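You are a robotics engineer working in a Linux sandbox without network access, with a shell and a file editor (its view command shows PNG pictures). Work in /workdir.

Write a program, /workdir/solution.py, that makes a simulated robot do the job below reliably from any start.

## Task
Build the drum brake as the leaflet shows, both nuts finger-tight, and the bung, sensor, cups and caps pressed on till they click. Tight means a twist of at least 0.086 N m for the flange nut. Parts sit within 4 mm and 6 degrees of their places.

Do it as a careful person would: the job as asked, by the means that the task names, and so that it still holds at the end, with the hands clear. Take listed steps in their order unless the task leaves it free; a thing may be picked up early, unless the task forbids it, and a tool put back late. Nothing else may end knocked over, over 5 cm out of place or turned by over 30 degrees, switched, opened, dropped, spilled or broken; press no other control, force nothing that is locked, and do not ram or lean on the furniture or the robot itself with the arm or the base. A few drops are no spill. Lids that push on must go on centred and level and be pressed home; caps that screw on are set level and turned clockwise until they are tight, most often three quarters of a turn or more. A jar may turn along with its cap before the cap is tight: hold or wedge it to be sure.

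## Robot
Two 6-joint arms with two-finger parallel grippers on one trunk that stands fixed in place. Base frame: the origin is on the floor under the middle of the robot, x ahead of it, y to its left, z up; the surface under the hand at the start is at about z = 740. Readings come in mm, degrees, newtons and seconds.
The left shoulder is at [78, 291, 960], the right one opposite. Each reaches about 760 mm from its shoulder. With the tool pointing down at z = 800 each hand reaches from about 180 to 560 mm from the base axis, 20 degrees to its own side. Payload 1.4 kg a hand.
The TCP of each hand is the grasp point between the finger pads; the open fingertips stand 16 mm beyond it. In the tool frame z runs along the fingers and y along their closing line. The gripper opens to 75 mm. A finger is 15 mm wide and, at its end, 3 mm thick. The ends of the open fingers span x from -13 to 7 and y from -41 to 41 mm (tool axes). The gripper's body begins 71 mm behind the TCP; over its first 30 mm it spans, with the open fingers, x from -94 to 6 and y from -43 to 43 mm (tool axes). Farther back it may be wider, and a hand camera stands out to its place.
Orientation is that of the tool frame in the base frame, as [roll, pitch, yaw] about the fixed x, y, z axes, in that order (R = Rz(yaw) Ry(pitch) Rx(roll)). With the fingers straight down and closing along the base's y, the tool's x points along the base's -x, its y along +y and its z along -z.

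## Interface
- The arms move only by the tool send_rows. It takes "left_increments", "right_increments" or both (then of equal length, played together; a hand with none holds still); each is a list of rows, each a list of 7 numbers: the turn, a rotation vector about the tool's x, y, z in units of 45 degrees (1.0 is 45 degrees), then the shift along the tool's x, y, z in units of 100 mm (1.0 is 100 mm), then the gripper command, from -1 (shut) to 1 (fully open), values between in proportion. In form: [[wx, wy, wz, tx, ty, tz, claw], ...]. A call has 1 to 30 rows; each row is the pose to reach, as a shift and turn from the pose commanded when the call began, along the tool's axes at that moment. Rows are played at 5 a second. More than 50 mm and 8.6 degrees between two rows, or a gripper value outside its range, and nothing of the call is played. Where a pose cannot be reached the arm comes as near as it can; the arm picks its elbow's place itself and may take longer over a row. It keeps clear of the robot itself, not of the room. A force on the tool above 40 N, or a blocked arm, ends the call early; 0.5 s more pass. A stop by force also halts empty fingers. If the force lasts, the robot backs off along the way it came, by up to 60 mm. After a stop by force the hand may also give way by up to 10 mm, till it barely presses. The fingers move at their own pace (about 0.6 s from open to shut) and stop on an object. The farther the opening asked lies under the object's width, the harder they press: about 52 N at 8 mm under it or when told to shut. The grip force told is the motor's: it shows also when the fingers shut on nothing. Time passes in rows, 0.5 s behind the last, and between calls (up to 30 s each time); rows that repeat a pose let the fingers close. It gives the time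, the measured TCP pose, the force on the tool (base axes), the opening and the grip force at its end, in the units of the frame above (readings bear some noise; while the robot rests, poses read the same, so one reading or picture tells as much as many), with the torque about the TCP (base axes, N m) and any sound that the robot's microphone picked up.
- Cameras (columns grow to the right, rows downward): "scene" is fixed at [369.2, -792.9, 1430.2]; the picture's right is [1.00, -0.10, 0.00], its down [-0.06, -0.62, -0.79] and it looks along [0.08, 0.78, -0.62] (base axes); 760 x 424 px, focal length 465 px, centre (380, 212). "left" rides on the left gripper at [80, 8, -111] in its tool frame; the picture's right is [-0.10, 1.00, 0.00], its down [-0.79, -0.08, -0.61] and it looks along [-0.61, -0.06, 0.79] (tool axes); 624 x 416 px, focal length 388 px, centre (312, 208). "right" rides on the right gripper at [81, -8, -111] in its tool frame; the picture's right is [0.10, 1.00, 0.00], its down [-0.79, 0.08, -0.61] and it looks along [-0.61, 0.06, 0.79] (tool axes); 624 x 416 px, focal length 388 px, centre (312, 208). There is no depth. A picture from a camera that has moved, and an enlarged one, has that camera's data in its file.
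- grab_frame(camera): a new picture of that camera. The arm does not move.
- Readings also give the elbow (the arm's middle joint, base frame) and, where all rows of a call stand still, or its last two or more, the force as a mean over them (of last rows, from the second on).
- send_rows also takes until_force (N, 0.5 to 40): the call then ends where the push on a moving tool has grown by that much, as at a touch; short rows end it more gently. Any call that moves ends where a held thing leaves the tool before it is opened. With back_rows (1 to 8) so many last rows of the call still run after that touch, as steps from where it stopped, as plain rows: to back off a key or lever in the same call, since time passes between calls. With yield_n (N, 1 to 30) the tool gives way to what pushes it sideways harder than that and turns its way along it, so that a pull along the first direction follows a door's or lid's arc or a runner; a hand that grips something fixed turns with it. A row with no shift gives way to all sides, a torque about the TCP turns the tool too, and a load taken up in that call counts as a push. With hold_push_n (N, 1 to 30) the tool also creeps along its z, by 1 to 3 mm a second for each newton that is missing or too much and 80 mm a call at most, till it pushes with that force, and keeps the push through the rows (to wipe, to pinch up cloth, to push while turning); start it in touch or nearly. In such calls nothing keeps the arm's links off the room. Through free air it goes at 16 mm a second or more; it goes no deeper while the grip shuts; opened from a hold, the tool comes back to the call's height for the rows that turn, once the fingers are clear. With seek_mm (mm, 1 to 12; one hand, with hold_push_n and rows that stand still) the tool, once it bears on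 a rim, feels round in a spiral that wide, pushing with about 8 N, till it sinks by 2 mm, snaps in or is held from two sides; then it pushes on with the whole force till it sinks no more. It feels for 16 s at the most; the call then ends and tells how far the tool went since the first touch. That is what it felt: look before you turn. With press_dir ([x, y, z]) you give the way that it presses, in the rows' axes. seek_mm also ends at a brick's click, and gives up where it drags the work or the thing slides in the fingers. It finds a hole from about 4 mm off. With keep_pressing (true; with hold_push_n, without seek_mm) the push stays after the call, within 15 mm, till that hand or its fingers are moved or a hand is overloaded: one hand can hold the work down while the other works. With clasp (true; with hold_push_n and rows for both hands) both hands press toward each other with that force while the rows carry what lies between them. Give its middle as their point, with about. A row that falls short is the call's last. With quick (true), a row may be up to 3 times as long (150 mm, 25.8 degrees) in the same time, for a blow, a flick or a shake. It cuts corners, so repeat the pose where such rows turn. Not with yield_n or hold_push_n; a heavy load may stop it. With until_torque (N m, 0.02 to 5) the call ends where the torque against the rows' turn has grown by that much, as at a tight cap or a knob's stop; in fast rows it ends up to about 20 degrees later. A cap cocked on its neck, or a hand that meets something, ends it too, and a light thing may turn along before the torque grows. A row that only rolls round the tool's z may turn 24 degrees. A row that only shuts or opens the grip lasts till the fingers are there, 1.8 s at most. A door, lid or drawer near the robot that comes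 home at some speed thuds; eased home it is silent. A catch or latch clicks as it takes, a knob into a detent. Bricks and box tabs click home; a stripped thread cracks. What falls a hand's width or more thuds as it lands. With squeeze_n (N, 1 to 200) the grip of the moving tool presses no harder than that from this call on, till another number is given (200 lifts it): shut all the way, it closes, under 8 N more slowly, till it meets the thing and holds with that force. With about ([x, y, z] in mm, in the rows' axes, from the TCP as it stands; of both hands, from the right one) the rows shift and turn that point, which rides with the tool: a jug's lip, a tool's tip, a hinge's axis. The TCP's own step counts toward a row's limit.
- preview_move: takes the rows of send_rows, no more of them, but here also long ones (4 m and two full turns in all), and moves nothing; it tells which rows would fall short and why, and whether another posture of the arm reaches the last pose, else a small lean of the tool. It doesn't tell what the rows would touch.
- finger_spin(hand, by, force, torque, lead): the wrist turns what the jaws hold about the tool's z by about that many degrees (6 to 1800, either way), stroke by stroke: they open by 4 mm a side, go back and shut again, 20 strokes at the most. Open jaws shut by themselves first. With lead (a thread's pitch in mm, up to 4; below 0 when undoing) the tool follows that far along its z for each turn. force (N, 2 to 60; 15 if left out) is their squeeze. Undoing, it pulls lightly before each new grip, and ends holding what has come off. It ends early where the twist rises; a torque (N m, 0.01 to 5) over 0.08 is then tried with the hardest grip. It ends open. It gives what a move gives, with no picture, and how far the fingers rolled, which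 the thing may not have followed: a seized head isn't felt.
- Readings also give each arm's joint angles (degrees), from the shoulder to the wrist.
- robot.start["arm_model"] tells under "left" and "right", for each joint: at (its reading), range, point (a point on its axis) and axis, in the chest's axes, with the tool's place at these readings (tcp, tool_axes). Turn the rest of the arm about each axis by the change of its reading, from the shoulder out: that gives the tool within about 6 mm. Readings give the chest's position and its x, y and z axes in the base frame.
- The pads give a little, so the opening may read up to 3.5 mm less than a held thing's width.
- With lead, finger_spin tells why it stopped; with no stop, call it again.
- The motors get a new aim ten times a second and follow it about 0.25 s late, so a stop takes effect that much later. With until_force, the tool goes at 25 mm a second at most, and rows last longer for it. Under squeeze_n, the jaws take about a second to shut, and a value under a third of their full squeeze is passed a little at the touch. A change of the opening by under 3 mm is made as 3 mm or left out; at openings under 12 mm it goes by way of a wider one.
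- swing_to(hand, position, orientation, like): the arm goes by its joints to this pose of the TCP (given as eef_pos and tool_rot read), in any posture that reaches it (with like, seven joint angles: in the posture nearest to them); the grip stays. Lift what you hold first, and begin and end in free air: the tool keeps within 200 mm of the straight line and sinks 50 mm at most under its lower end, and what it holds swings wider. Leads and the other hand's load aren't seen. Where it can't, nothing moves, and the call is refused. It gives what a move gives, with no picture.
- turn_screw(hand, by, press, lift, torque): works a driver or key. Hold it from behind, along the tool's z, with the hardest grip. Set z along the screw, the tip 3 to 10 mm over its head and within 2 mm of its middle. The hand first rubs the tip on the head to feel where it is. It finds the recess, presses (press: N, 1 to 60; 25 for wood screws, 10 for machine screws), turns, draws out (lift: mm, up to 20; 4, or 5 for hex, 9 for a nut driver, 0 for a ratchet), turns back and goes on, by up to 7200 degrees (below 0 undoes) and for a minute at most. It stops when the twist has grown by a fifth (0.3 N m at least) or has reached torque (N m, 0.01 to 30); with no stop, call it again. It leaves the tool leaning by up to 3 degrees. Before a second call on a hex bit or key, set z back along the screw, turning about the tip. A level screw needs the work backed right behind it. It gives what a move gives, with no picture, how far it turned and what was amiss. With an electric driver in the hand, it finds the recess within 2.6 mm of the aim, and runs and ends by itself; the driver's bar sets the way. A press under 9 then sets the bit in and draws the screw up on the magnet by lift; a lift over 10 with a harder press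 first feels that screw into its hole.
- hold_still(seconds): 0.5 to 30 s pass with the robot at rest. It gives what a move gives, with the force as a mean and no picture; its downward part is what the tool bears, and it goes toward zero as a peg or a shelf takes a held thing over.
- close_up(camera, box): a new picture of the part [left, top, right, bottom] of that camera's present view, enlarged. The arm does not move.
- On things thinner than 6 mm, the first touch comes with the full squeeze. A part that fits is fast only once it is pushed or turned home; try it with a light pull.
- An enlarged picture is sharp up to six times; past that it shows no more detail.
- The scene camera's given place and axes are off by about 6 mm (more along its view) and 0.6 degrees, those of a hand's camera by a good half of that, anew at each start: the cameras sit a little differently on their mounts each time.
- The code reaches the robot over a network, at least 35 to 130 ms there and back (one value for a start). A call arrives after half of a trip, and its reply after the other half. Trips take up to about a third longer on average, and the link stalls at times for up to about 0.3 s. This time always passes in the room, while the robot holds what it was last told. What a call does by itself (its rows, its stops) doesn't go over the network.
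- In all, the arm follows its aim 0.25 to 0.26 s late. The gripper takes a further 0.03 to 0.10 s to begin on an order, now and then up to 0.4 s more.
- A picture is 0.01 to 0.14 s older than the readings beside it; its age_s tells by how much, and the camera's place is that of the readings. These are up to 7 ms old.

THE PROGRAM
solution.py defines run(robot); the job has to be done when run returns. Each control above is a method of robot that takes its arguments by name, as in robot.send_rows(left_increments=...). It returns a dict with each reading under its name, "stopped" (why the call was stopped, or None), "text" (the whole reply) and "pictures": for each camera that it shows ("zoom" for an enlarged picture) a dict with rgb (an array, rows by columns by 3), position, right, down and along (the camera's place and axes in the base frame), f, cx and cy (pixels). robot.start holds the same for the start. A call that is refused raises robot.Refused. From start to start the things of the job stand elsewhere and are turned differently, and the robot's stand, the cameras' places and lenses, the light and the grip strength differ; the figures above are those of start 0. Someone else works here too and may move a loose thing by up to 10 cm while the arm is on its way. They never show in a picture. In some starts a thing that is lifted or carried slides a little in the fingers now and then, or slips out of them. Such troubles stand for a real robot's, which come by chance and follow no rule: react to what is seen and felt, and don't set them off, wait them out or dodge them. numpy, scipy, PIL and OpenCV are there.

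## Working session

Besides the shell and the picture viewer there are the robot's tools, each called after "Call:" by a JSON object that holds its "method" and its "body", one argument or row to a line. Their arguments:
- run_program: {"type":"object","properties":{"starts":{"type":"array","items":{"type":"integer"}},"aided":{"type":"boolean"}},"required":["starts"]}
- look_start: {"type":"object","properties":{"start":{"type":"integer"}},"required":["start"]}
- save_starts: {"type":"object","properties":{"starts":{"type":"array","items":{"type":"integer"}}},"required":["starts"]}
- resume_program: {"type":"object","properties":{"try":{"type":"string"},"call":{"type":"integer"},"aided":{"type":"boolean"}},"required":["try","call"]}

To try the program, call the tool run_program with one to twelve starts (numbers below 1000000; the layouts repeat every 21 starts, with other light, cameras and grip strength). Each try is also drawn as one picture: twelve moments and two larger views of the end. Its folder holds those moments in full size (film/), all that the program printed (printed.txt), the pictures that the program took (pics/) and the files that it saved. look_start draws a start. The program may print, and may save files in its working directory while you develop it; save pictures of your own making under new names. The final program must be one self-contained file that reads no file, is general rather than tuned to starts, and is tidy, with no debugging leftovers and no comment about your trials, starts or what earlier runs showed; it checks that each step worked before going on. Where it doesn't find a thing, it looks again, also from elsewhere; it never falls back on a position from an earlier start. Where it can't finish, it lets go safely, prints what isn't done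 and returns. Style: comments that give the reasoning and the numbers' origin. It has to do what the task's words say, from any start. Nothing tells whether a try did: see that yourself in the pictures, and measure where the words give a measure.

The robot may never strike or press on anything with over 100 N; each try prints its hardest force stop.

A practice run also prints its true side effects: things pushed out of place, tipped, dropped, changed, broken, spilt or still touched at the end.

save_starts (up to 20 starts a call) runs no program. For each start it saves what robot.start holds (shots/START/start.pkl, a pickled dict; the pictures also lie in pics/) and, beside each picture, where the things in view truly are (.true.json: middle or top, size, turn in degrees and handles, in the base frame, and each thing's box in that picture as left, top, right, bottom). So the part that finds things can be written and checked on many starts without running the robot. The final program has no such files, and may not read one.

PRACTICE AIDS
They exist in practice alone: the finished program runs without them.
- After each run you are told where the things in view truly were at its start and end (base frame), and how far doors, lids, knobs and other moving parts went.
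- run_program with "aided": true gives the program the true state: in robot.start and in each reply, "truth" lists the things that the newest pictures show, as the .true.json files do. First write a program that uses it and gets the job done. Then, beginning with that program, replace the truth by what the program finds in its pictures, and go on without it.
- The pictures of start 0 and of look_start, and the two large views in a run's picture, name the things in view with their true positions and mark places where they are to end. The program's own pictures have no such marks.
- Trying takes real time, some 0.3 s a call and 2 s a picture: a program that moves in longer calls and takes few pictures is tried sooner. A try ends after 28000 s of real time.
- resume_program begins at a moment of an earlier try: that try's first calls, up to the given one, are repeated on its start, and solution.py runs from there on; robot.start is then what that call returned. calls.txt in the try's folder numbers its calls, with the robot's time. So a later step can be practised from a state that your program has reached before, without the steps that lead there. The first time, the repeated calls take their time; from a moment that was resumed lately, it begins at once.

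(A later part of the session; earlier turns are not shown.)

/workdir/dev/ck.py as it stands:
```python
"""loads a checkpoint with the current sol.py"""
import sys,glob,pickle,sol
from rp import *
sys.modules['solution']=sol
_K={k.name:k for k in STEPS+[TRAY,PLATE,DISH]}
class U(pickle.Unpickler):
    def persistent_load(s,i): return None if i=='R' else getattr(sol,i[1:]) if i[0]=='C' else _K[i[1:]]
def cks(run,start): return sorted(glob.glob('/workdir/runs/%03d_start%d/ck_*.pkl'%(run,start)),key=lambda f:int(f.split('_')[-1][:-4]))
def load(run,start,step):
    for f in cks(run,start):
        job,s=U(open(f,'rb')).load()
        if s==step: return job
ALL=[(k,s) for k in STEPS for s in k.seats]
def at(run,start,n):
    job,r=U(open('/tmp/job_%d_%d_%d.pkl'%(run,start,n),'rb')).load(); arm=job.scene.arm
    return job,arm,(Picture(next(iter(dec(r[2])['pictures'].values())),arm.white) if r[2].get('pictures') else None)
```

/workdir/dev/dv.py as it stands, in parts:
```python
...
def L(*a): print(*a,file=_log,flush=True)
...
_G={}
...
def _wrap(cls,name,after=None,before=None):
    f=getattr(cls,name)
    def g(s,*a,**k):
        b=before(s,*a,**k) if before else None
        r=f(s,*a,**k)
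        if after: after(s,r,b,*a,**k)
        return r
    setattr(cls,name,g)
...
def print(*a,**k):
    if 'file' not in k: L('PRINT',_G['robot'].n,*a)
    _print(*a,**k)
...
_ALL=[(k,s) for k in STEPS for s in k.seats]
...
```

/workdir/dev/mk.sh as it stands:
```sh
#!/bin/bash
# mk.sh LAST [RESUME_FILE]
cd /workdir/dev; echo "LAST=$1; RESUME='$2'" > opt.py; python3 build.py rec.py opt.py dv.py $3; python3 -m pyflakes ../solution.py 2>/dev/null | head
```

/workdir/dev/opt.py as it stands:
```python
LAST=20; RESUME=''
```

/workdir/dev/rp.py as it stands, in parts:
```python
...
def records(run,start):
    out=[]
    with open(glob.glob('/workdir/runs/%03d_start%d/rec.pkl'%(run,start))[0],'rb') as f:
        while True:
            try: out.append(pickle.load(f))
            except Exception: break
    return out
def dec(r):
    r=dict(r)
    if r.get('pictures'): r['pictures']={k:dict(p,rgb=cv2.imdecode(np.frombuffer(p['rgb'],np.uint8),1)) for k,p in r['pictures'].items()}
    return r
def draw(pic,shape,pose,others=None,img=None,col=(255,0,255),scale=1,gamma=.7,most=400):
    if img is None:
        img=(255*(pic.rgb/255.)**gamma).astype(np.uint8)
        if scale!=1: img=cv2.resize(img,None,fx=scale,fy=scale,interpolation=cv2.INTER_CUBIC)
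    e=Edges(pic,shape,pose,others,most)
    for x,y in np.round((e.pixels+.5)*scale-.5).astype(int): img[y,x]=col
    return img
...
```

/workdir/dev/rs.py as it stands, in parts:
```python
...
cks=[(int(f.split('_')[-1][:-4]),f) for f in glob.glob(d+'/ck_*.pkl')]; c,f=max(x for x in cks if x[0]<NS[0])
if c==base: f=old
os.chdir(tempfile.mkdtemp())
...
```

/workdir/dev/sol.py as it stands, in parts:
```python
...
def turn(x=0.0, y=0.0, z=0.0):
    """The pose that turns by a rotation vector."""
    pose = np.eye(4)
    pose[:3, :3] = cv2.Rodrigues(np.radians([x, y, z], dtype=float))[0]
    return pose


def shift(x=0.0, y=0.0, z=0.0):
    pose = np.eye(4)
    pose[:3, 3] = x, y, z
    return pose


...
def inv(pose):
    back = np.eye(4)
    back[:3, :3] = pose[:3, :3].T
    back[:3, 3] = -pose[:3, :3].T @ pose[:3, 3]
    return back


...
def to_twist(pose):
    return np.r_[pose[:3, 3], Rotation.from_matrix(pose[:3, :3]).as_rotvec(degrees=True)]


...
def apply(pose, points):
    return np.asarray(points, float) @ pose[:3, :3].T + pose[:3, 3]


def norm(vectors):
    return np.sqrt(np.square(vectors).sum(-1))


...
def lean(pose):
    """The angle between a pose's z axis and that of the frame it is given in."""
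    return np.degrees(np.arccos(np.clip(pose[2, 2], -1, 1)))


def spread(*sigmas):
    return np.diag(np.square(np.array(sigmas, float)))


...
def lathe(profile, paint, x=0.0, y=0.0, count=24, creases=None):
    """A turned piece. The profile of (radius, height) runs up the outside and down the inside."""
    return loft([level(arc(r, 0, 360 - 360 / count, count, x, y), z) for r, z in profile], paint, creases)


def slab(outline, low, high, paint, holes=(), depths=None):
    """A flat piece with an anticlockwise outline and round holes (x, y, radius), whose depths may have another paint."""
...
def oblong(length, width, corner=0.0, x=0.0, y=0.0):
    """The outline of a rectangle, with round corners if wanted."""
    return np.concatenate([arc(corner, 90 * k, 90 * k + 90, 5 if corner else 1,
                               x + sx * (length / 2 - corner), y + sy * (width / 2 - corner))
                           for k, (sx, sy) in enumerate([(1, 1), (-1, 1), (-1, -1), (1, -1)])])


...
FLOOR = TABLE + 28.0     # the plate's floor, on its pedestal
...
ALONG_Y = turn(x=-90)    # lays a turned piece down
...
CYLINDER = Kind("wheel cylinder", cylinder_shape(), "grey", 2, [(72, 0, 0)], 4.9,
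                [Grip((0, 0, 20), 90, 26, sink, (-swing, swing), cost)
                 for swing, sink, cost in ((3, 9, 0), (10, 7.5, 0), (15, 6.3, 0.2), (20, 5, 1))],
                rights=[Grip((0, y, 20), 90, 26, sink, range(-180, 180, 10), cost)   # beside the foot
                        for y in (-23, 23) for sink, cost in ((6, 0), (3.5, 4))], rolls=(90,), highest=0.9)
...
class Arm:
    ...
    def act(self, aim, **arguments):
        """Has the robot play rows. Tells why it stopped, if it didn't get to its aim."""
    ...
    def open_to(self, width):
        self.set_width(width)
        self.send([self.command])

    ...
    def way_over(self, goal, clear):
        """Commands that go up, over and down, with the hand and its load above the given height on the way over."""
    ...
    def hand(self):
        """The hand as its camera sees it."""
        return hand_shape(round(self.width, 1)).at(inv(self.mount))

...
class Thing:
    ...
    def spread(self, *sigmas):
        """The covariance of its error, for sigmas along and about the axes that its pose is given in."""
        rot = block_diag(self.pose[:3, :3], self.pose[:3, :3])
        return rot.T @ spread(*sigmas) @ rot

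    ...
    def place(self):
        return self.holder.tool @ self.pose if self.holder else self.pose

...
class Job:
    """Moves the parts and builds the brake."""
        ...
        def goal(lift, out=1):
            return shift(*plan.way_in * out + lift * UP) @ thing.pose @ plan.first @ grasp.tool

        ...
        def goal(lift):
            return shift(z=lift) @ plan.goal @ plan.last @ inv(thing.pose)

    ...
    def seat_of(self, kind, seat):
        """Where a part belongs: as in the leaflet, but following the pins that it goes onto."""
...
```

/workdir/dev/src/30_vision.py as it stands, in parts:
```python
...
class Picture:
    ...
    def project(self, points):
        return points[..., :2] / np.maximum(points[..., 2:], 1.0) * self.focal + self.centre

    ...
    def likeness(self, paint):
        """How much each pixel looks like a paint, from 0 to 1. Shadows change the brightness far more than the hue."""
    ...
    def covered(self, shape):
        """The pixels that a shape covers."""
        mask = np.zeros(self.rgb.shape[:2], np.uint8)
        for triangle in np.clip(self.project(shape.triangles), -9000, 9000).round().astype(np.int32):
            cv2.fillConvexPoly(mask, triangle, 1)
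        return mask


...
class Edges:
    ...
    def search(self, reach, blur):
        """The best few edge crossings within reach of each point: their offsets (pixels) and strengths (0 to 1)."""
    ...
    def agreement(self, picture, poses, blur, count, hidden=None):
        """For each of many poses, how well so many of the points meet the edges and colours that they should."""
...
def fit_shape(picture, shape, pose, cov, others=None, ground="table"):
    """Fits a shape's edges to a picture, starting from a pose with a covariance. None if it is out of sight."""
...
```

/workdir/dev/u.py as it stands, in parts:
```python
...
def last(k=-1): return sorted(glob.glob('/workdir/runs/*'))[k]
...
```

```bash
cd /workdir/dev; cat > drop.py <<'E'
# ---- dev tail: lets parts fall on their way to the seat
_put=Job.put; _drops={}
def put(self,thing,plan,seat):
    if 'rng' not in _G: _G['rng']=np.random.default_rng(int(_G['robot'].start['pictures']['scene']['rgb'].sum())+SEED)
    rng,step=_G['rng'],_G['step']
    if step not in _drops: _drops[step]=int(TIMES(step,rng))
    if _drops[step]>0:
        _drops[step]-=1; arm=plan.arm
        way=arm.way_over(shift(z=thing.kind.travel+16)@self.seat_of(thing.kind,seat)@plan.last@inv(thing.pose),FLOOR+55)
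        k=int(rng.integers(2,max(3,int(SHARE*len(way))))); L('DROP',thing.kind.name,k,len(way))
        _held=arm.load; arm.load=None
        rows=[to_twist(inv(arm.command)@p) for p in way[:k+1]]; w=float(np.clip((arm.width+7)/37.5-1,-1,1))
        arm.act(way[k],**{arm.side+'_increments':[[*map(float,np.r_[s[3:]/45,s[:3]/100,-1 if i<k-2 else w])] for i,s in enumerate(rows)]})
        arm.open_to(arm.width+7); arm.load=_held; arm.open_to(0)
        L('NOT DROPPED')
    return _put(self,thing,plan,seat)
Job.put=put
if ONLY:
    _open=Job.open_steps
    Job.open_steps=lambda s:[x for x in _open(s) if _ALL.index(x) in ONLY]
def _truth(s,r,b,t,m):
    for x in _G['robot'].last.get('truth') or []:
        if norm(np.array(x['centre'])-t.middle)<40: L('   TRUTH',x['name'],x['centre'],x['yaw'],x['tilt'])
_wrap(Finder,'confirm',_truth)
_pw=plan_way_out
def plan_way_out(scene,thing):
    p,t=_pw(scene,thing); L('WAY OUT',t.kind.name,p and ('%s cost %.1f to'%(p.arm.side,p.cost),p.goal[:3,3],'lean %.0f sink %.1f'%(lean(p.goal),p.grasp.grip.sink))); return p,t
def _cl(s,r,b,one): L('CLOSER',one.kind.name,one.middle,'%.0f %.2f ->'%(lean(one.place),one.score),r.middle,'%.0f %.2f'%(lean(r.place),r.score))
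_wrap(Finder,'closer',_cl)
E
cat rec.py | head -30; cat build.py
cat > dcfg.py <<'E'
SEED=0; ONLY=[3]; SHARE=0.8
def TIMES(step,rng): return 3
E
cat dcfg.py drop.py > dtail.py; ./mk.sh 20 "" dtail.py
```

```text
import pickle as _pk, time as _time
class Rec:
    """dev only: records every reply"""
    def __init__(s,robot):
        s.robot=robot; s.start=robot.start; s.Refused=robot.Refused; s.n=0; s.t=0; s.f=open('rec.pkl','wb'); s.put('start',{},robot.start)
    def put(s,name,kw,r):
        r=dict(r)
        if r.get('pictures'): r['pictures']={k:dict(p,rgb=cv2.imencode('.png',p['rgb'])[1].tobytes()) for k,p in r['pictures'].items()}
        _pk.dump((name,kw,r),s.f); s.f.flush()
    def __getattr__(s,name):
        def call(**kw):
            r=getattr(s.robot,name)(**kw); s.n+=1; s.last=r; s.t=r.get("time_s",s.t); s.put(name,kw,r); return r
        return call
"""build.py [tail.py]  -> solution.py (src/*.py + optional dev tail)"""
import glob,sys
text=''.join(open(f).read() for f in sorted(glob.glob('/workdir/dev/src/*.py')))
open('/workdir/dev/sol.py','w').write(text)
if len(sys.argv)>1:
    if sys.argv[1]!='final':
        for t in sys.argv[1:]: text+='\n\n'+open('/workdir/dev/'+t).read()
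    open('/workdir/solution.py','w').write(text)
print(len(text.split('\n')),'lines')
2365 lines
```

Call:
{"method": "run_program", "body": {
  "starts": [57,35,50,21,33,44],
  "aided": true
}}

```text
start 57: the program ran to its end; ended at 626 s after 133 calls; force stops 0; side effects: none; picture: runs/047_start57/film.png
truly, at the start (base frame, mm): wheel cylinder middle [344.0, 224.0, 757.0], turned -55.0 degrees; anchor block middle [350.0, 362.0, 749.0], turned -62.0 degrees; anchor cover plate middle [521.0, 427.0, 754.0], turned -115.0 degrees; leading brake shoe middle [546.0, 231.0, 756.0], turned -96.0 degrees; green hold-down spring middle [503.0, -204.0, 747.0], turned -66.0 degrees; trailing brake shoe middle [520.0, -95.0, 756.0], turned -79.0 degrees; green hold-down spring middle [644.0, -320.0, 747.0], turned -102.0 degrees; handbrake lever middle [657.0, 364.0, 760.0], turned -25.0 degrees; adjuster pawl middle [627.0, 380.0, 760.0], turned -25.0 degrees; adjuster strut middle [569.0, 405.0, 757.0], turned -115.0 degrees; red return spring middle [657.0, -223.0, 746.0], turned -93.0 degrees; blue return spring middle [570.0, -282.0, 746.0], turned -117.0 degrees; spring cup middle [333.0, -156.0, 744.0], turned -87.0 degrees; teal pivot cap middle [327.0, -105.0, 745.0], turned -71.0 degrees; flange nut middle [379.0, 1.0, 746.0], turned -121.0 degrees; spring cup middle [453.0, -234.0, 744.0], turned -71.0 degrees
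truly, at the end (base frame, mm): anchor block middle [350.0, 362.0, 749.0], turned -62.0 degrees; anchor cover plate middle [521.0, 427.0, 754.0], turned -115.0 degrees; leading brake shoe middle [546.0, 231.0, 756.0], turned -96.0 degrees; green hold-down spring middle [503.0, -204.0, 747.0], turned -66.0 degrees; trailing brake shoe middle [520.0, -95.0, 756.0], turned -79.0 degrees; green hold-down spring middle [644.0, -320.0, 747.0], turned -102.0 degrees; handbrake lever middle [657.0, 364.0, 760.0], turned -25.0 degrees; adjuster pawl middle [627.0, 380.0, 760.0], turned -25.0 degrees; adjuster strut middle [569.0, 405.0, 757.0], turned -115.0 degrees; red return spring middle [657.0, -223.0, 746.0], turned -93.0 degrees; blue return spring middle [570.0, -282.0, 746.0], turned -117.0 degrees; spring cup middle [333.0, -156.0, 744.0], turned -87.0 degrees; teal pivot cap middle [327.0, -105.0, 745.0], turned -71.0 degrees; flange nut middle [379.0, 1.0, 746.0], turned -121.0 degrees; spring cup middle [453.0, -234.0, 744.0], turned -71.0 degrees; teal pivot cap middle [361.0, -195.0, 745.0], turned -55.0 degrees
wheel cylinder: a move was refused: row 1 steps farther than a row can; nothing moved
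Stopped: the wheel cylinder couldn't be fitted.
Not fitted: wheel cylinder.

start 35: the program ran to its end; ended at 803 s after 164 calls; force stops 0; side effects: none; picture: runs/047_start35/film.png
truly, at the start (base frame, mm): wheel cylinder middle [407.0, 170.0, 757.0], turned -105.0 degrees; anchor block middle [357.0, 337.0, 749.0], turned -127.0 degrees; anchor cover plate middle [450.0, 384.0, 754.0], turned -78.0 degrees; leading brake shoe middle [560.0, 181.0, 756.0], turned -117.0 degrees; green hold-down spring middle [466.0, -185.0, 747.0], turned -97.0 degrees; trailing brake shoe middle [527.0, -114.0, 756.0], turned -84.0 degrees; green hold-down spring middle [593.0, -356.0, 747.0], turned -115.0 degrees; handbrake lever middle [596.0, 415.0, 760.0], turned 12.0 degrees; adjuster pawl middle [562.0, 410.0, 760.0], turned 12.0 degrees; adjuster strut middle [501.0, 394.0, 757.0], turned -78.0 degrees; red return spring middle [652.0, -297.0, 746.0], turned -106.0 degrees; spring cup middle [381.0, -267.0, 744.0], turned -85.0 degrees; teal pivot cap middle [324.0, -104.0, 745.0], turned -103.0 degrees; flange nut middle [424.0, 94.0, 746.0], turned -113.0 degrees; spring cup middle [331.0, -257.0, 744.0], turned -118.0 degrees; flange nut middle [385.0, -67.0, 746.0], turned -58.0 degrees
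truly, at the end (base frame, mm): wheel cylinder middle [439.0, 124.0, 755.0], turned 45.0 degrees; anchor block middle [357.0, 337.0, 749.0], turned -127.0 degrees; anchor cover plate middle [450.0, 384.0, 754.0], turned -78.0 degrees; leading brake shoe middle [560.0, 181.0, 756.0], turned -117.0 degrees; green hold-down spring middle [466.0, -185.0, 747.0], turned -97.0 degrees; trailing brake shoe middle [527.0, -114.0, 756.0], turned -84.0 degrees; green hold-down spring middle [593.0, -356.0, 747.0], turned -115.0 degrees; handbrake lever middle [596.0, 415.0, 760.0], turned 12.0 degrees; adjuster pawl middle [562.0, 410.0, 760.0], turned 12.0 degrees; adjuster strut middle [501.0, 394.0, 757.0], turned -78.0 degrees; red return spring middle [652.0, -297.0, 746.0], turned -106.0 degrees; blue return spring middle [585.0, -230.0, 746.0], turned -66.0 degrees; spring cup middle [381.0, -267.0, 744.0], turned -85.0 degrees; teal pivot cap middle [324.0, -104.0, 745.0], turned -103.0 degrees; flange nut middle [426.0, 89.0, 746.0], turned -117.0 degrees; spring cup middle [331.0, -257.0, 744.0], turned -118.0 degrees
wheel cylinder: a move was refused: row 1 steps farther than a row can; nothing moved
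wheel cylinder: a move was refused: row 1 steps farther than a row can; nothing moved
Stopped: the wheel cylinder couldn't be fitted.
Not fitted: wheel cylinder.

start 50: the program ran to its end; ended at 904 s after 266 calls; force stops 0; side effects: none; picture: runs/047_start50/film.png
truly, at the start (base frame, mm): wheel cylinder middle [399.0, 202.0, 757.0], turned -119.0 degrees; anchor block middle [323.0, 289.0, 749.0], turned -83.0 degrees; anchor cover plate middle [449.0, 381.0, 754.0], turned -70.0 degrees; leading brake shoe middle [539.0, 240.0, 756.0], turned -99.0 degrees; green hold-down spring middle [621.0, -256.0, 747.0], turned -124.0 degrees; trailing brake shoe middle [580.0, -145.0, 756.0], turned -75.0 degrees; green hold-down spring middle [443.0, -195.0, 747.0], turned -73.0 degrees; handbrake lever middle [589.0, 431.0, 760.0], turned 20.0 degrees; adjuster pawl middle [557.0, 422.0, 760.0], turned 20.0 degrees; adjuster strut middle [498.0, 398.0, 757.0], turned -70.0 degrees; red return spring middle [728.0, -234.0, 746.0], turned -92.0 degrees; blue return spring middle [560.0, -343.0, 746.0], turned -111.0 degrees; spring cup middle [445.0, -264.0, 744.0], turned -77.0 degrees; teal pivot cap middle [446.0, -158.0, 745.0], turned -93.0 degrees; flange nut middle [340.0, 117.0, 746.0], turned -84.0 degrees; spring cup middle [430.0, -314.0, 744.0], turned -109.0 degrees
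truly, at the end (base frame, mm): wheel cylinder middle [607.0, 40.0, 785.0], turned 90.0 degrees; anchor block middle [323.0, 289.0, 749.0], turned -83.0 degrees; anchor cover plate middle [449.0, 381.0, 754.0], turned -70.0 degrees; leading brake shoe middle [539.0, 240.0, 756.0], turned -99.0 degrees; green hold-down spring middle [621.0, -256.0, 747.0], turned -124.0 degrees; trailing brake shoe middle [580.0, -145.0, 756.0], turned -75.0 degrees; green hold-down spring middle [443.0, -195.0, 747.0], turned -73.0 degrees; handbrake lever middle [589.0, 431.0, 760.0], turned 20.0 degrees; adjuster pawl middle [557.0, 422.0, 760.0], turned 20.0 degrees; adjuster strut middle [498.0, 398.0, 757.0], turned -70.0 degrees; red return spring middle [728.0, -234.0, 746.0], turned -92.0 degrees; blue return spring middle [560.0, -343.0, 746.0], turned -111.0 degrees; spring cup middle [445.0, -264.0, 744.0], turned -77.0 degrees; teal pivot cap middle [446.0, -158.0, 745.0], turned -93.0 degrees; flange nut middle [340.0, 117.0, 746.0], turned -84.0 degrees; spring cup middle [430.0, -314.0, 744.0], turned -109.0 degrees
wheel cylinder: a move was refused: row 1 steps farther than a row can; nothing moved
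wheel cylinder: it has slipped out of the fingers
wheel cylinder: the fingers didn't get hold of it
wheel cylinder: the fingers didn't get hold of it
wheel cylinder: the fingers didn't get hold of it
wheel cylinder: the fingers didn't get hold of it
wheel cylinder: something is in the fingers' way
wheel cylinder: it has slipped out of the fingers
The brake is built.

start 21: the program ran to its end; ended at 1099 s after 337 calls; force stops 0; side effects: none; picture: runs/047_start21/film.png
truly, at the start (base frame, mm): wheel cylinder middle [451.0, 302.0, 757.0], turned -94.0 degrees; anchor block middle [400.0, 244.0, 749.0], turned -72.0 degrees; anchor cover plate middle [550.0, 367.0, 754.0], turned -84.0 degrees; leading brake shoe middle [563.0, 177.0, 756.0], turned -100.0 degrees; green hold-down spring middle [507.0, -227.0, 747.0], turned -55.0 degrees; trailing brake shoe middle [519.0, -86.0, 756.0], turned -95.0 degrees; green hold-down spring middle [577.0, -246.0, 747.0], turned -95.0 degrees; handbrake lever middle [698.0, 383.0, 760.0], turned 6.0 degrees; adjuster pawl middle [664.0, 382.0, 760.0], turned 6.0 degrees; adjuster strut middle [602.0, 373.0, 757.0], turned -84.0 degrees; red return spring middle [637.0, -271.0, 746.0], turned -89.0 degrees; blue return spring middle [574.0, -323.0, 746.0], turned -124.0 degrees; spring cup middle [412.0, -256.0, 744.0], turned -56.0 degrees; teal pivot cap middle [354.0, -161.0, 745.0], turned -127.0 degrees; flange nut middle [423.0, 93.0, 746.0], turned -60.0 degrees; spring cup middle [425.0, -362.0, 744.0], turned -115.0 degrees
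truly, at the end (base frame, mm): wheel cylinder middle [346.0, 29.0, 753.0], turned -29.0 degrees; anchor block middle [400.0, 244.0, 749.0], turned -72.0 degrees; anchor cover plate middle [551.0, 367.0, 754.0], turned -84.0 degrees; leading brake shoe middle [563.0, 177.0, 756.0], turned -100.0 degrees; green hold-down spring middle [507.0, -227.0, 747.0], turned -55.0 degrees; trailing brake shoe middle [519.0, -86.0, 756.0], turned -95.0 degrees; green hold-down spring middle [577.0, -246.0, 747.0], turned -95.0 degrees; handbrake lever middle [699.0, 384.0, 760.0], turned 6.0 degrees; adjuster pawl middle [665.0, 382.0, 760.0], turned 6.0 degrees; adjuster strut middle [603.0, 373.0, 757.0], turned -84.0 degrees; red return spring middle [637.0, -271.0, 746.0], turned -89.0 degrees; spring cup middle [412.0, -256.0, 744.0], turned -56.0 degrees; teal pivot cap middle [354.0, -161.0, 745.0], turned -127.0 degrees; flange nut middle [423.0, 93.0, 746.0], turned -60.0 degrees; spring cup middle [425.0, -362.0, 744.0], turned -115.0 degrees; teal pivot cap middle [390.0, -108.0, 745.0], turned -93.0 degrees
wheel cylinder: a move was refused: row 1 steps farther than a row can; nothing moved
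wheel cylinder: it has slipped out of the fingers
wheel cylinder: it has slipped out of the fingers
wheel cylinder: it has slipped out of the fingers
wheel cylinder: the fingers didn't get hold of it
wheel cylinder: the fingers didn't get hold of it
wheel cylinder: the fingers didn't get hold of it
wheel cylinder: the hand didn't get there
wheel cylinder: something is in the fingers' way
wheel cylinder: something is in the fingers' way
wheel cylinder: something is in the fingers' way
wheel cylinder: something is in the fingers' way
wheel cylinder: something is in the fingers' way
Stopped: the wheel cylinder couldn't be fitted.
Not fitted: wheel cylinder.

start 33: the program ran to its end; ended at 955 s after 215 calls; force stops 0; side effects: none; picture: runs/047_start33/film.png
truly, at the start (base frame, mm): wheel cylinder middle [415.0, 132.0, 757.0], turned -67.0 degrees; anchor block middle [342.0, 242.0, 749.0], turned -58.0 degrees; anchor cover plate middle [588.0, 392.0, 754.0], turned -90.0 degrees; leading brake shoe middle [511.0, 244.0, 756.0], turned -91.0 degrees; green hold-down spring middle [457.0, -279.0, 747.0], turned -75.0 degrees; trailing brake shoe middle [570.0, -134.0, 756.0], turned -58.0 degrees; green hold-down spring middle [497.0, -313.0, 747.0], turned -115.0 degrees; handbrake lever middle [737.0, 392.0, 760.0], turned 0.0 degrees; adjuster pawl middle [703.0, 394.0, 760.0], turned 0.0 degrees; adjuster strut middle [640.0, 392.0, 757.0], turned -90.0 degrees; red return spring middle [637.0, -296.0, 746.0], turned -77.0 degrees; blue return spring middle [573.0, -296.0, 746.0], turned -104.0 degrees; spring cup middle [368.0, -240.0, 744.0], turned -100.0 degrees; teal pivot cap middle [426.0, -133.0, 745.0], turned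 -91.0 degrees; flange nut middle [406.0, 54.0, 746.0], turned -85.0 degrees; spring cup middle [570.0, -384.0, 744.0], turned -95.0 degrees
truly, at the end (base frame, mm): wheel cylinder middle [397.0, 75.0, 753.0], turned 24.0 degrees; anchor block middle [342.0, 242.0, 749.0], turned -58.0 degrees; leading brake shoe middle [511.0, 244.0, 756.0], turned -91.0 degrees; green hold-down spring middle [457.0, -279.0, 747.0], turned -75.0 degrees; trailing brake shoe middle [570.0, -134.0, 756.0], turned -58.0 degrees; green hold-down spring middle [497.0, -313.0, 747.0], turned -115.0 degrees; handbrake lever middle [737.0, 392.0, 760.0], turned 0.0 degrees; adjuster pawl middle [703.0, 394.0, 760.0], turned 0.0 degrees; adjuster strut middle [640.0, 392.0, 757.0], turned -90.0 degrees; red return spring middle [637.0, -296.0, 746.0], turned -77.0 degrees; blue return spring middle [573.0, -296.0, 746.0], turned -104.0 degrees; spring cup middle [368.0, -240.0, 744.0], turned -100.0 degrees; teal pivot cap middle [426.0, -133.0, 745.0], turned -91.0 degrees; flange nut middle [408.0, 51.0, 746.0], turned -85.0 degrees; spring cup middle [570.0, -384.0, 744.0], turned -95.0 degrees; teal pivot cap middle [359.0, -100.0, 745.0], turned -82.0 degrees
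wheel cylinder: it has slipped out of the fingers
wheel cylinder: the fingers didn't get hold of it
wheel cylinder: it has slipped out of the fingers
Stopped: the wheel cylinder couldn't be fitted.
Not fitted: wheel cylinder.

start 44: the program ran to its end; ended at 959 s after 304 calls; force stops 0; side effects: none; picture: runs/047_start44/film.png
truly, at the start (base frame, mm): wheel cylinder middle [340.0, 223.0, 757.0], turned -111.0 degrees; anchor block middle [413.0, 352.0, 749.0], turned -61.0 degrees; anchor cover plate middle [565.0, 380.0, 754.0], turned -71.0 degrees; leading brake shoe middle [534.0, 201.0, 756.0], turned -110.0 degrees; green hold-down spring middle [429.0, -129.0, 747.0], turned -71.0 degrees; trailing brake shoe middle [553.0, -117.0, 756.0], turned -119.0 degrees; green hold-down spring middle [391.0, -278.0, 747.0], turned -100.0 degrees; handbrake lever middle [705.0, 429.0, 760.0], turned 19.0 degrees; adjuster pawl middle [673.0, 420.0, 760.0], turned 19.0 degrees; adjuster strut middle [614.0, 397.0, 757.0], turned -71.0 degrees; red return spring middle [650.0, -323.0, 746.0], turned -62.0 degrees; blue return spring middle [567.0, -264.0, 746.0], turned -83.0 degrees; spring cup middle [418.0, -215.0, 744.0], turned -88.0 degrees; teal pivot cap middle [364.0, -69.0, 745.0], turned -99.0 degrees; flange nut middle [316.0, 4.0, 746.0], turned -82.0 degrees; spring cup middle [464.0, -324.0, 744.0], turned -59.0 degrees
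truly, at the end (base frame, mm): wheel cylinder middle [456.0, 147.0, 753.0], turned -149.0 degrees; anchor block middle [413.0, 352.0, 749.0], turned -61.0 degrees; anchor cover plate middle [565.0, 380.0, 754.0], turned -71.0 degrees; leading brake shoe middle [399.0, 226.0, 756.0], turned -90.0 degrees; green hold-down spring middle [429.0, -129.0, 747.0], turned -71.0 degrees; trailing brake shoe middle [553.0, -117.0, 756.0], turned -119.0 degrees; green hold-down spring middle [391.0, -278.0, 747.0], turned -100.0 degrees; handbrake lever middle [705.0, 429.0, 760.0], turned 19.0 degrees; adjuster pawl middle [673.0, 420.0, 760.0], turned 19.0 degrees; adjuster strut middle [614.0, 397.0, 757.0], turned -71.0 degrees; red return spring middle [650.0, -323.0, 746.0], turned -62.0 degrees; spring cup middle [418.0, -215.0, 744.0], turned -88.0 degrees; teal pivot cap middle [364.0, -69.0, 745.0], turned -99.0 degrees; flange nut middle [316.0, 4.0, 746.0], turned -82.0 degrees; spring cup middle [464.0, -324.0, 744.0], turned -59.0 degrees; teal pivot cap middle [371.0, -134.0, 745.0], turned -101.0 degrees
wheel cylinder: it has slipped out of the fingers
Stopped: the wheel cylinder couldn't be fitted.
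Not fitted: wheel cylinder.
```

```bash
cd /workdir/runs; for s in 57 35 33; do echo "#### $s"; grep -E "^(DROP|NOT|PRINT|FOUND|CONFIRM|CLOSER|   TRUTH|WAY|plan|LOOKED)" 047_start$s/log.txt | awk '/^plan wheel/{w=1} w' | cut -c1-135 | head -34; done
```

```text
#### 57
plan wheel cylinder [345.6 221.8 740.0] 35 0 left cost 3.0 lean 22 w26 in 0 out 0 (array([-21.7,  -2.1, -38.9]), array([ 19.2, -10.5, 1
DROP wheel cylinder 19 29
PRINT 64 wheel cylinder: a move was refused: row 1 steps farther than a row can; nothing moved
CLOSER wheel cylinder [ 548.3 -122.4  756.8] 0 0.43 -> [ 544.4 -105.8  785.3] 4 0.05
CLOSER wheel cylinder [352.3 338.4 760.1] 17 0.41 -> [347.8 359.1 755.7] 21 -0.06
LOOKED for wheel cylinder False calls 67 cpu 294
PRINT 131 Stopped: the wheel cylinder couldn't be fitted.
PRINT 132 Not fitted: wheel cylinder.
#### 35
plan wheel cylinder [409.6 167.1 740.0] 164 0 left cost 4.4 lean 23 w26 in 0 out 0 (array([ 18.2, -14.7,  82.0]), array([ 22.8,  -4.5, 
DROP wheel cylinder 10 14
PRINT 66 wheel cylinder: a move was refused: row 1 steps farther than a row can; nothing moved
CLOSER wheel cylinder [434.3 164.3 756.8] 0 0.51 -> [436.4 162.8 756.8] 0 0.41
FOUND wheel cylinder [436.4 162.8 756.8] 94 0 score 0.41 
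CONFIRM wheel cylinder True [435.5 163.4 756.6] 94 0
   TRUTH wheel cylinder [435.0, 168.0, 757.0] 4.0 0
LOOKED for wheel cylinder True calls 8 cpu 25
plan wheel cylinder [435.6 163.4 739.8] 94 0 left cost 3.9 lean 22 w26 in 0 out 0 (array([-12.1, -18.1,  11.1]), array([ 19.2, -10.4, 1
DROP wheel cylinder 17 26
PRINT 82 wheel cylinder: a move was refused: row 1 steps farther than a row can; nothing moved
CLOSER wheel cylinder [604.4  44.9 787.3] 9 0.39 -> [606.1  25.0 783.5] 19 0.23
CLOSER wheel cylinder [517.7  48.8 788.1] 13 0.37 -> [534.6   7.9 808.8] 1 0.12
CLOSER wheel cylinder [439.8 119.8 753.4] 88 0.41 -> [441.0 121.2 753.8] 92 0.09
CLOSER wheel cylinder [528.6 190.5 804.0] 81 0.43 -> [515.8 177.0 797.8] 97 0.05
CLOSER wheel cylinder [431.8 122.0 758.4] 11 0.38 -> [440.0 117.3 753.8] 90 0.16
CLOSER wheel cylinder [512.4  66.4 781.3] 16 0.41 -> [559.1  85.2 784.4] 85 0.08
CLOSER wheel cylinder [440.7 122.1 752.3] 97 0.54 -> [441.8 120.1 753.9] 82 0.09
CLOSER wheel cylinder [439.6 119.4 752.9] 91 0.40 -> [441.0 120.7 753.5] 89 0.12
LOOKED for wheel cylinder False calls 79 cpu 385
PRINT 161 Stopped: the wheel cylinder couldn't be fitted.
PRINT 162 Not fitted: wheel cylinder.
#### 33
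plan wheel cylinder [415.5 127.0 740.0] 24 0 left cost 4.7 lean 28 w26 in 0 out 0 (array([ 27.7,   4.2, -38.9]), array([ 26.5,  -9.3, -
DROP wheel cylinder 5 10
PRINT 89 wheel cylinder: it has slipped out of the fingers
CLOSER wheel cylinder [386.4  85.7 752.9] 93 0.47 -> [389.7  86.4 756.8] 0 0.37
FOUND wheel cylinder [389.7  86.4 756.8] 53 0 score 0.37 
CONFIRM wheel cylinder True [387.1  88.6 756.0] 53 0
   TRUTH wheel cylinder [385.0, 90.0, 753.0] -37.0 88
LOOKED for wheel cylinder True calls 16 cpu 88
plan wheel cylinder [387.1  88.6 739.2] 53 0 left cost 4.8 lean 3 w26 in 0 out 0 (array([ 0.2,  3.0, -2.2]), array([  1.8,   2.4, -36.0
PRINT 114 wheel cylinder: the fingers didn't get hold of it
CLOSER wheel cylinder [387.2  92.8 756.8] 0 0.42 -> [387.7  88.9 755.2] 87 0.35
FOUND wheel cylinder [387.7  88.9 755.2] 46 87 score 0.35 rough
CONFIRM wheel cylinder True [387.3  88.7 756.2] 40 88
   TRUTH wheel cylinder [388.0, 93.0, 753.0] -37.0 88
LOOKED for wheel cylinder True calls 8 cpu 24
plan wheel cylinder [377.1  75.3 755.6] 40 88 left cost 6.7 lean 52 w26 in 0 out 0 (array([  2.5, -41.0, -16.1]), array([ 41.4,  34.6, 
PRINT 133 wheel cylinder: it has slipped out of the fingers
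CLOSER wheel cylinder [392.9  75.3 756.8] 0 0.45 -> [393.2  72.9 757.3] 85 0.16
CLOSER wheel cylinder [392.4  76.3 756.8] 0 0.40 -> [395.5  71.6 755.7] 89 0.15
CLOSER wheel cylinder [393.5  75.5 756.8] 0 0.54 -> [397.2  70.5 756.0] 96 0.19
CLOSER wheel cylinder [393.1  75.7 756.8] 0 0.41 -> [396.9  70.8 755.3] 96 0.17
CLOSER wheel cylinder [395.9  71.9 753.0] 96 0.41 -> [396.9  71.6 755.3] 96 0.15
CLOSER wheel cylinder [394.2  75.1 756.4] 83 0.37 -> [398.8  71.3 756.1] 96 0.20
CLOSER wheel cylinder [394.1  75.6 757.0] 85 0.42 -> [399.3  72.2 755.9] 96 0.21
CLOSER wheel cylinder [396.6  73.3 753.9] 88 0.47 -> [396.6  73.3 753.9] 88 0.00
CLOSER wheel cylinder [396.3  73.3 753.7] 89 0.47 -> [399.1  71.3 755.9] 96 0.20
LOOKED for wheel cylinder False calls 81 cpu 365
PRINT 214 Stopped: the wheel cylinder couldn't be fitted.
PRINT 215 Not fitted: wheel cylinder.
```

```bash
cd /workdir/dev; python3 - <<'E'
from ck import *
R=records(47,33)
print([(i,R[i][0]) for i in range(96,145) if R[i][0]!='send_rows'])
ims=[next(iter(dec(R[i][2])['pictures'].values()))['rgb'] for i in range(96,145) if R[i][0]=='close_up']
print(len(ims))
idx=[i for i in range(96,145) if R[i][0]=='close_up']; print(idx)
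ims=[cv2.resize(i,(468,312),interpolation=cv2.INTER_AREA) for i in ims]+[np.zeros((312,468,3),np.uint8)]*12
cv2.imwrite('../v/a.png',np.vstack([np.hstack(ims[k:k+3]) for k in (0,3,6,9)])[...,::-1])
E
```

```text
[(97, 'grab_frame'), (99, 'grab_frame'), (101, 'close_up'), (103, 'close_up'), (105, 'close_up'), (107, 'close_up'), (109, 'close_up'), (116, 'grab_frame'), (118, 'close_up'), (120, 'close_up'), (122, 'close_up'), (124, 'close_up'), (126, 'close_up'), (135, 'grab_frame'), (137, 'close_up'), (139, 'grab_frame'), (141, 'close_up'), (143, 'grab_frame')]
12
[101, 103, 105, 107, 109, 118, 120, 122, 124, 126, 137, 141]
```

View /workdir/v/a.png

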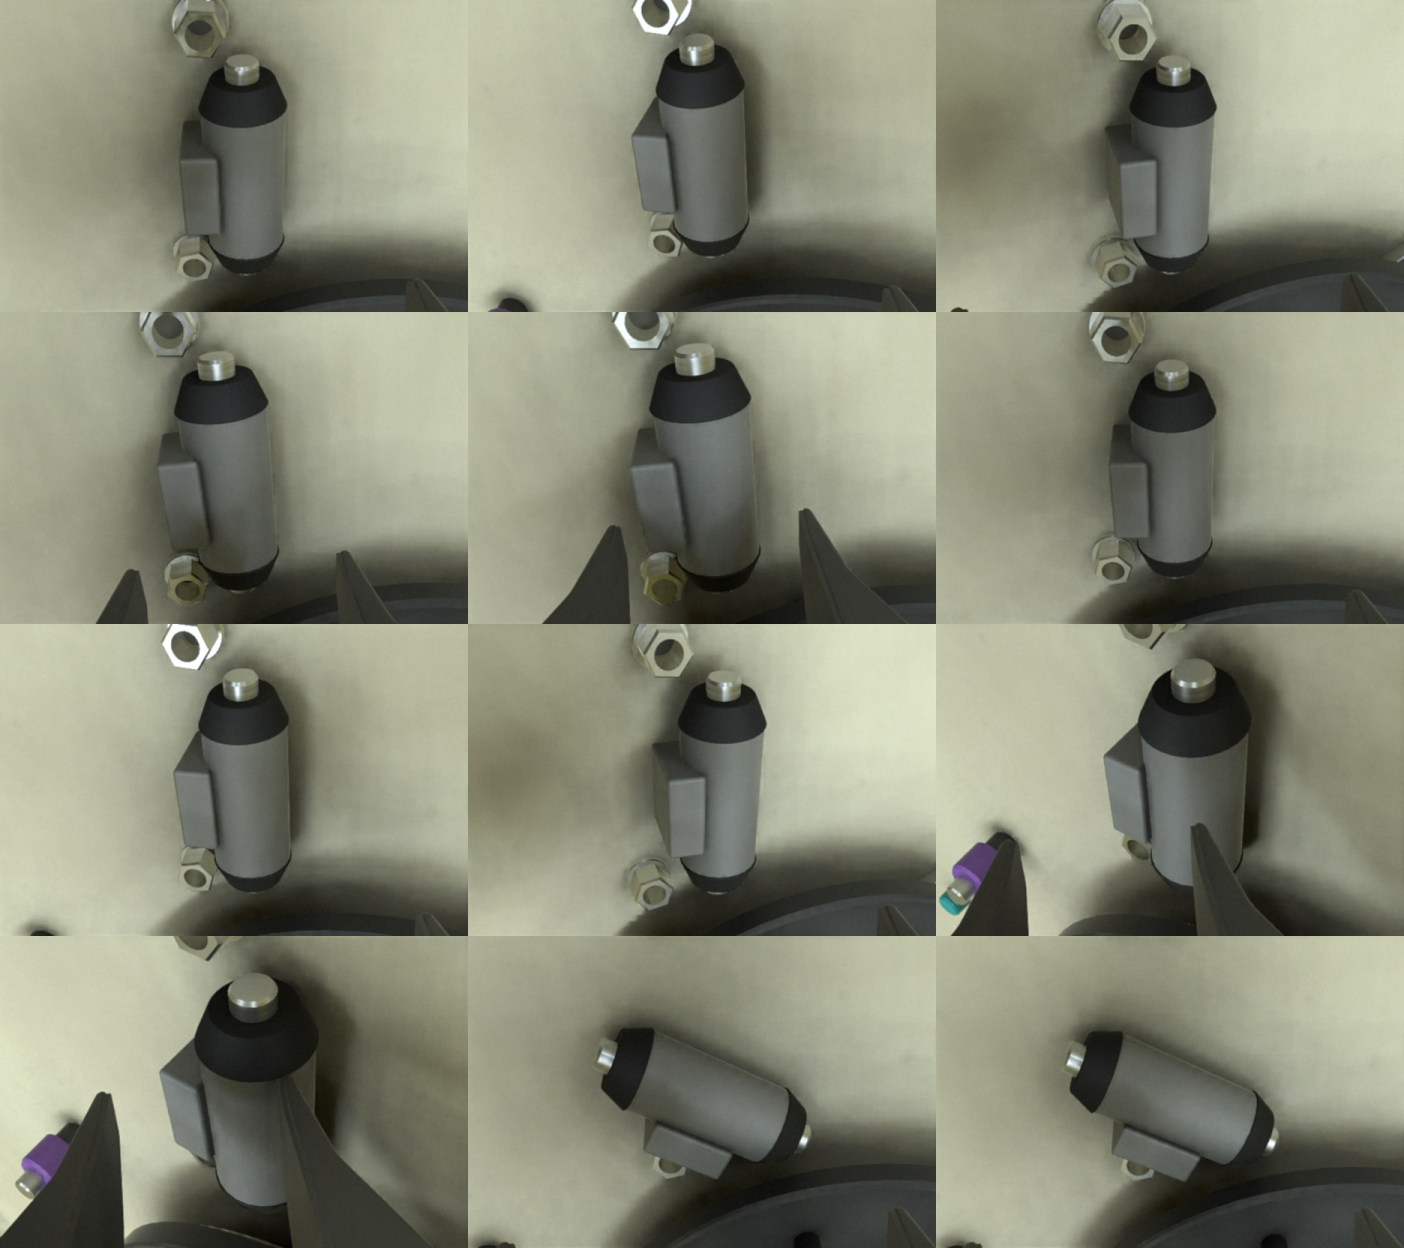

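```bash
cd /workdir/dev; sed -i 's/^if c==base: f=old/if c==base and old: f=old/' rs.py; (python3 rs.py 47 33 101 118 137 141 &  python3 rs.py 47 35 69 &  wait) 2>&1 | tail -3; python3 build.py; cat > h3.py <<'E'
from ck import *
ims=[]
for n in (101,118,137):
    job,arm,pic=at(47,33,n-1); sc=job.scene; kind=CYLINDER
    near=np.array([387,88,755.]) if n<130 else np.array([395,74,755.])
    ss=sc.search(arm,pic,[CYLINDER],True,near); rows=[]
    colour = pic.likeness(kind.paint) * (1 - pic.likeness("table"))
    for s in ss: rows.append((s.place[:3,2],s.score,(colour * pic.covered(kind.shape.at(inv(arm.camera) @ s.place))).sum(),s.middle,s.rough,s.place))
    rows=sorted(rows,key=lambda r:-r[1]*r[2])
    for r in rows[:4]: print(n,r[0],'%.2f %.0f'%r[1:3],*r[3:5])
    r=next(r for r in rows if abs(r[0][2])<.5)
    ims.append(np.hstack([draw(pic,kind.shape,inv(arm.camera)@r[5],arm.hand(),most=600),(255*np.dstack([pic.likeness('table'),pic.likeness('grey'),pic.likeness('black')])).astype(np.uint8)]))
cv2.imwrite('../v/a.png',np.vstack(ims)[...,::-1])
E
python3 h3.py
```

```text
wheel cylinder: the fingers didn't get hold of it
wheel cylinder: it has slipped out of the fingers
ok
2220 linesTraceback (most recent call last):
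  File "/workdir/dev/h3.py", line 4, in <module>
    job,arm,pic=at(47,33,n-1); sc=job.scene; kind=CYLINDER
                ~~^^^^^^^^^^^
  File "/workdir/dev/ck.py", line 15, in at
    job,r=U(open('/tmp/job_%d_%d_%d.pkl'%(run,start,n),'rb')).load(); arm=job.scene.arm
            ~~~~^^^^^^^^^^^^^^^^^^^^^^^^^^^^^^^^^^^^^^^^^^^^
FileNotFoundError: [Errno 2] No such file or directory: '/tmp/job_47_33_100.pkl'
```

```bash
cd /workdir/dev; sed -i 's/at(47,33,n-1)/at(47,33,n)/' h3.py; python3 h3.py
```

```text
101 [0. 0. 1.] 0.37 9153 [389.69  86.37 756.8 ] False
101 [0.6  0.8  0.06] 0.35 9884 [388.24  83.46 752.75] True
101 [-0.6  -0.79  0.11] 0.26 9234 [392.2   88.62 752.51] True
101 [0.01 0.03 1.  ] 0.15 9045 [389.87  86.21 750.26] True
118 [0.6  0.8  0.06] 0.35 9875 [387.68  88.87 755.2 ] True
118 [0. 0. 1.] 0.37 8968 [389.32  91.63 756.8 ] False
118 [0.01 0.02 1.  ] 0.26 8909 [389.4   91.54 752.61] True
118 [-0.6  -0.8  -0.09] 0.21 9084 [391.83  93.9  755.27] True
137 [-0.43  0.9   0.08] 0.16 11420 [393.18  72.93 757.27] True
137 [ 0.41 -0.91 -0.04] 0.14 9775 [392.96  76.3  756.14] True
137 [-0.05  0.09  0.99] 0.08 9650 [394.25  73.25 753.25] True
```

View /workdir/v/a.png

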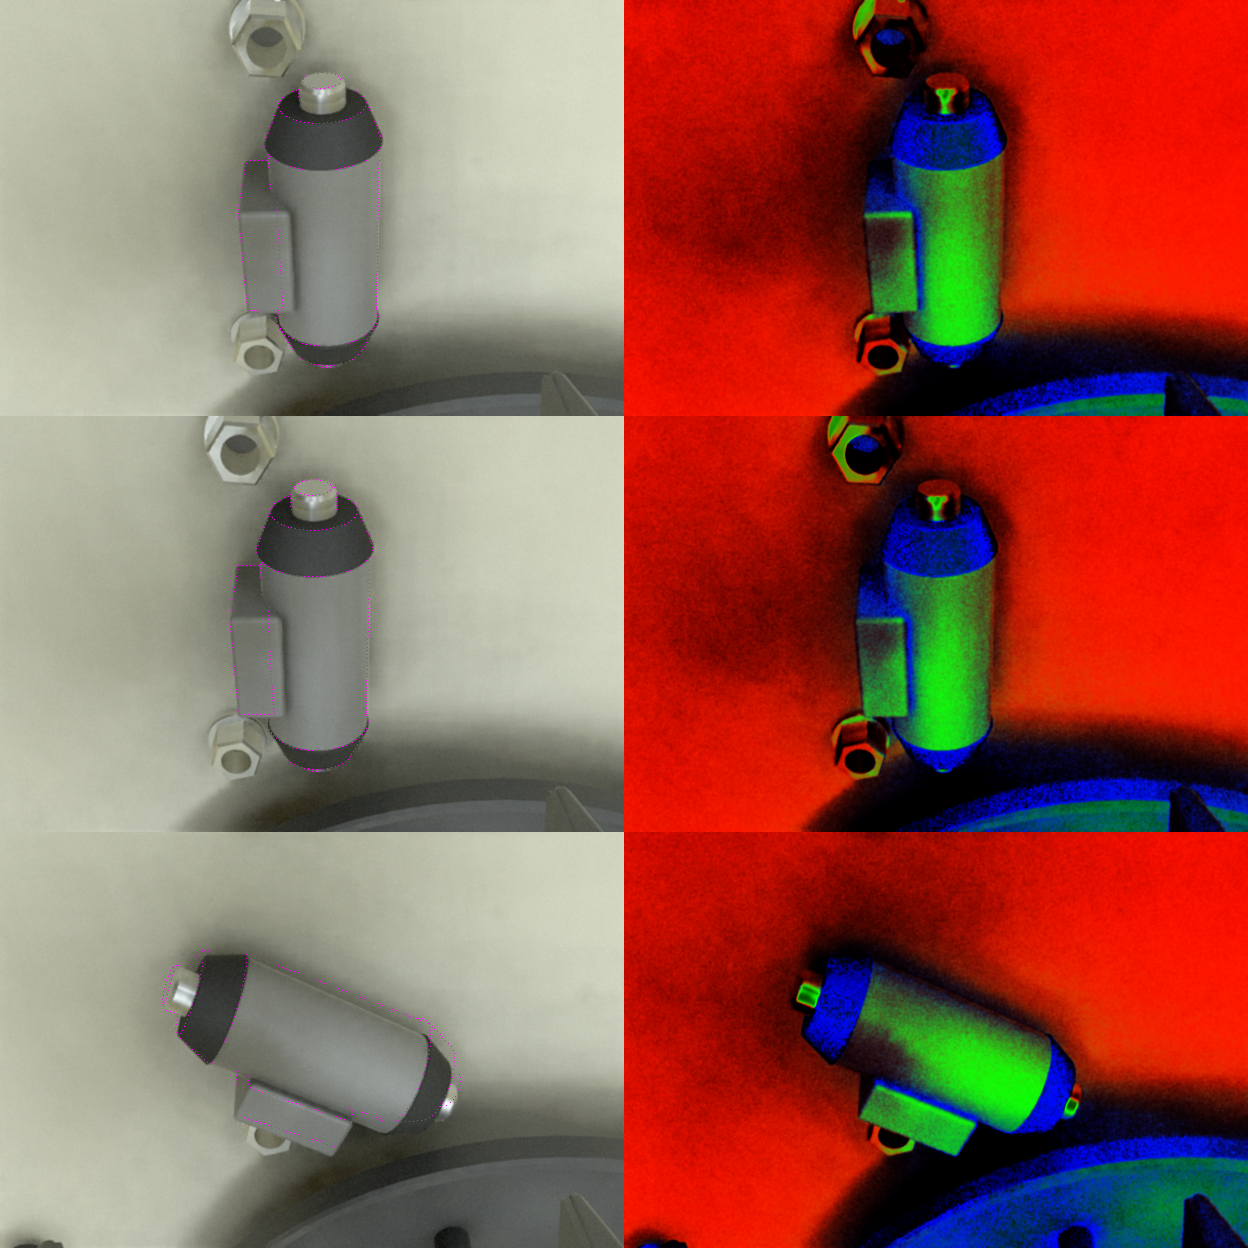

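```bash
cd /workdir/dev; python3 rs.py 47 33 103 105 107 120 122 124 126 >/dev/null 2>&1; cat > h4.py <<'E'
from ck import *
def cyl(zc=20,fx=26,fy=28,top=9.7,low=.4,tip=38.2,pr=5.2,b0=33,br=9.9,lip=13.6,ly=24,r=13):
    end=[(0,-tip),(pr-1,-tip),(pr,-tip+1),(pr,-b0),(br,-b0),(lip,-ly),(r,-ly)]
    body=lathe(end+[(a,-z) for a,z in end[::-1]],"metal metal metal black black black grey black black black metal metal metal",count=32,creases=(1,4,5,8,9,12))
    return body.at(shift(z=zc)@ALONG_Y)+slab(oblong(fx,fy,1),low,top,"grey")
base=dict(zc=20,fx=25.5,fy=27.6,top=11.6,low=.4,tip=38.2,pr=5.2)
views=[]
def add(job,arm,pic,c,yaw):
    res=[]
    for dx in (-3,0,3):
      for dy in (-3,0,3):
        p=shift(c[0]+dx,c[1]+dy,753)@turn(z=yaw)@turn(y=-88)@shift(z=-17)
        res.append(fit_shape(pic,cyl(**base),inv(arm.camera)@p,spread(3,3,3,2,2,2),arm.hand()))
    views.append((pic,max(res,key=lambda f:f.quality).pose,arm.hand(),arm.camera))
for n in (168,170,190,198): add(*at(46,57,n),(452,231),-12)
for n in (101,103,105,107): add(*at(47,33,n),(387,87),233)
for n in (118,120,122,124,126): add(*at(47,33,n),(388,90),233)
def score(show=0,**k):
    sh=cyl(**k); q=[]; ims=[]
    for pic,pose,oth,cam in views:
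        p=pose@shift(z=20-k.get('zc',20))
        for _ in range(2): f=fit_shape(pic,sh,p,spread(.4,.4,.4,1,1.5,1),oth); p=f.pose
        q.append((f.quality,f.edges.agreement(pic,p[None],1.0,200)[0]))
        if show:
            print('%.1f'%lean(cam@p),end=' '); c=pic.project(apply(p,(0,0,12))).astype(int); im=draw(pic,sh,p,oth,scale=2,most=700); x,y=np.clip(2*c-(210,200),0,(1248-420,832-400)); ims.append(im[y:y+400,x:x+420])
    if show: cv2.imwrite('../v/a.png',np.vstack([np.hstack([ims[i] for i in r]) for r in ((1,2,3),(5,6,11))])[...,::-1])
    return np.array(q).mean(0)
np.set_printoptions(precision=3)
cur=score(**base); print(cur)
for rnd in range(2):
  for k in list(base)[1:5]:
    for d in (-.4,.4) if rnd==0 else (-.2,.2):
        while True:
            t=dict(base); t[k]+=d; s=score(**t)
            if s.sum()>cur.sum()+.002: base,cur=t,s; print(k,round(t[k],2),s,flush=True)
            else: break
print(base); score(1,**base)
E
python3 h4.py
```

```text
[0.703 0.466]
fy 28.0 [0.706 0.466]
top 12.0 [0.713 0.472]
fx 25.3 [0.712 0.476]
{'zc': 20, 'fx': 25.3, 'fy': 28.0, 'top': 12.0, 'low': 0.4, 'tip': 38.2, 'pr': 5.2}
91.4 91.1 88.0 90.8 87.3 88.2 87.9 88.1 87.5 87.7 88.4 90.9 90.9 
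```

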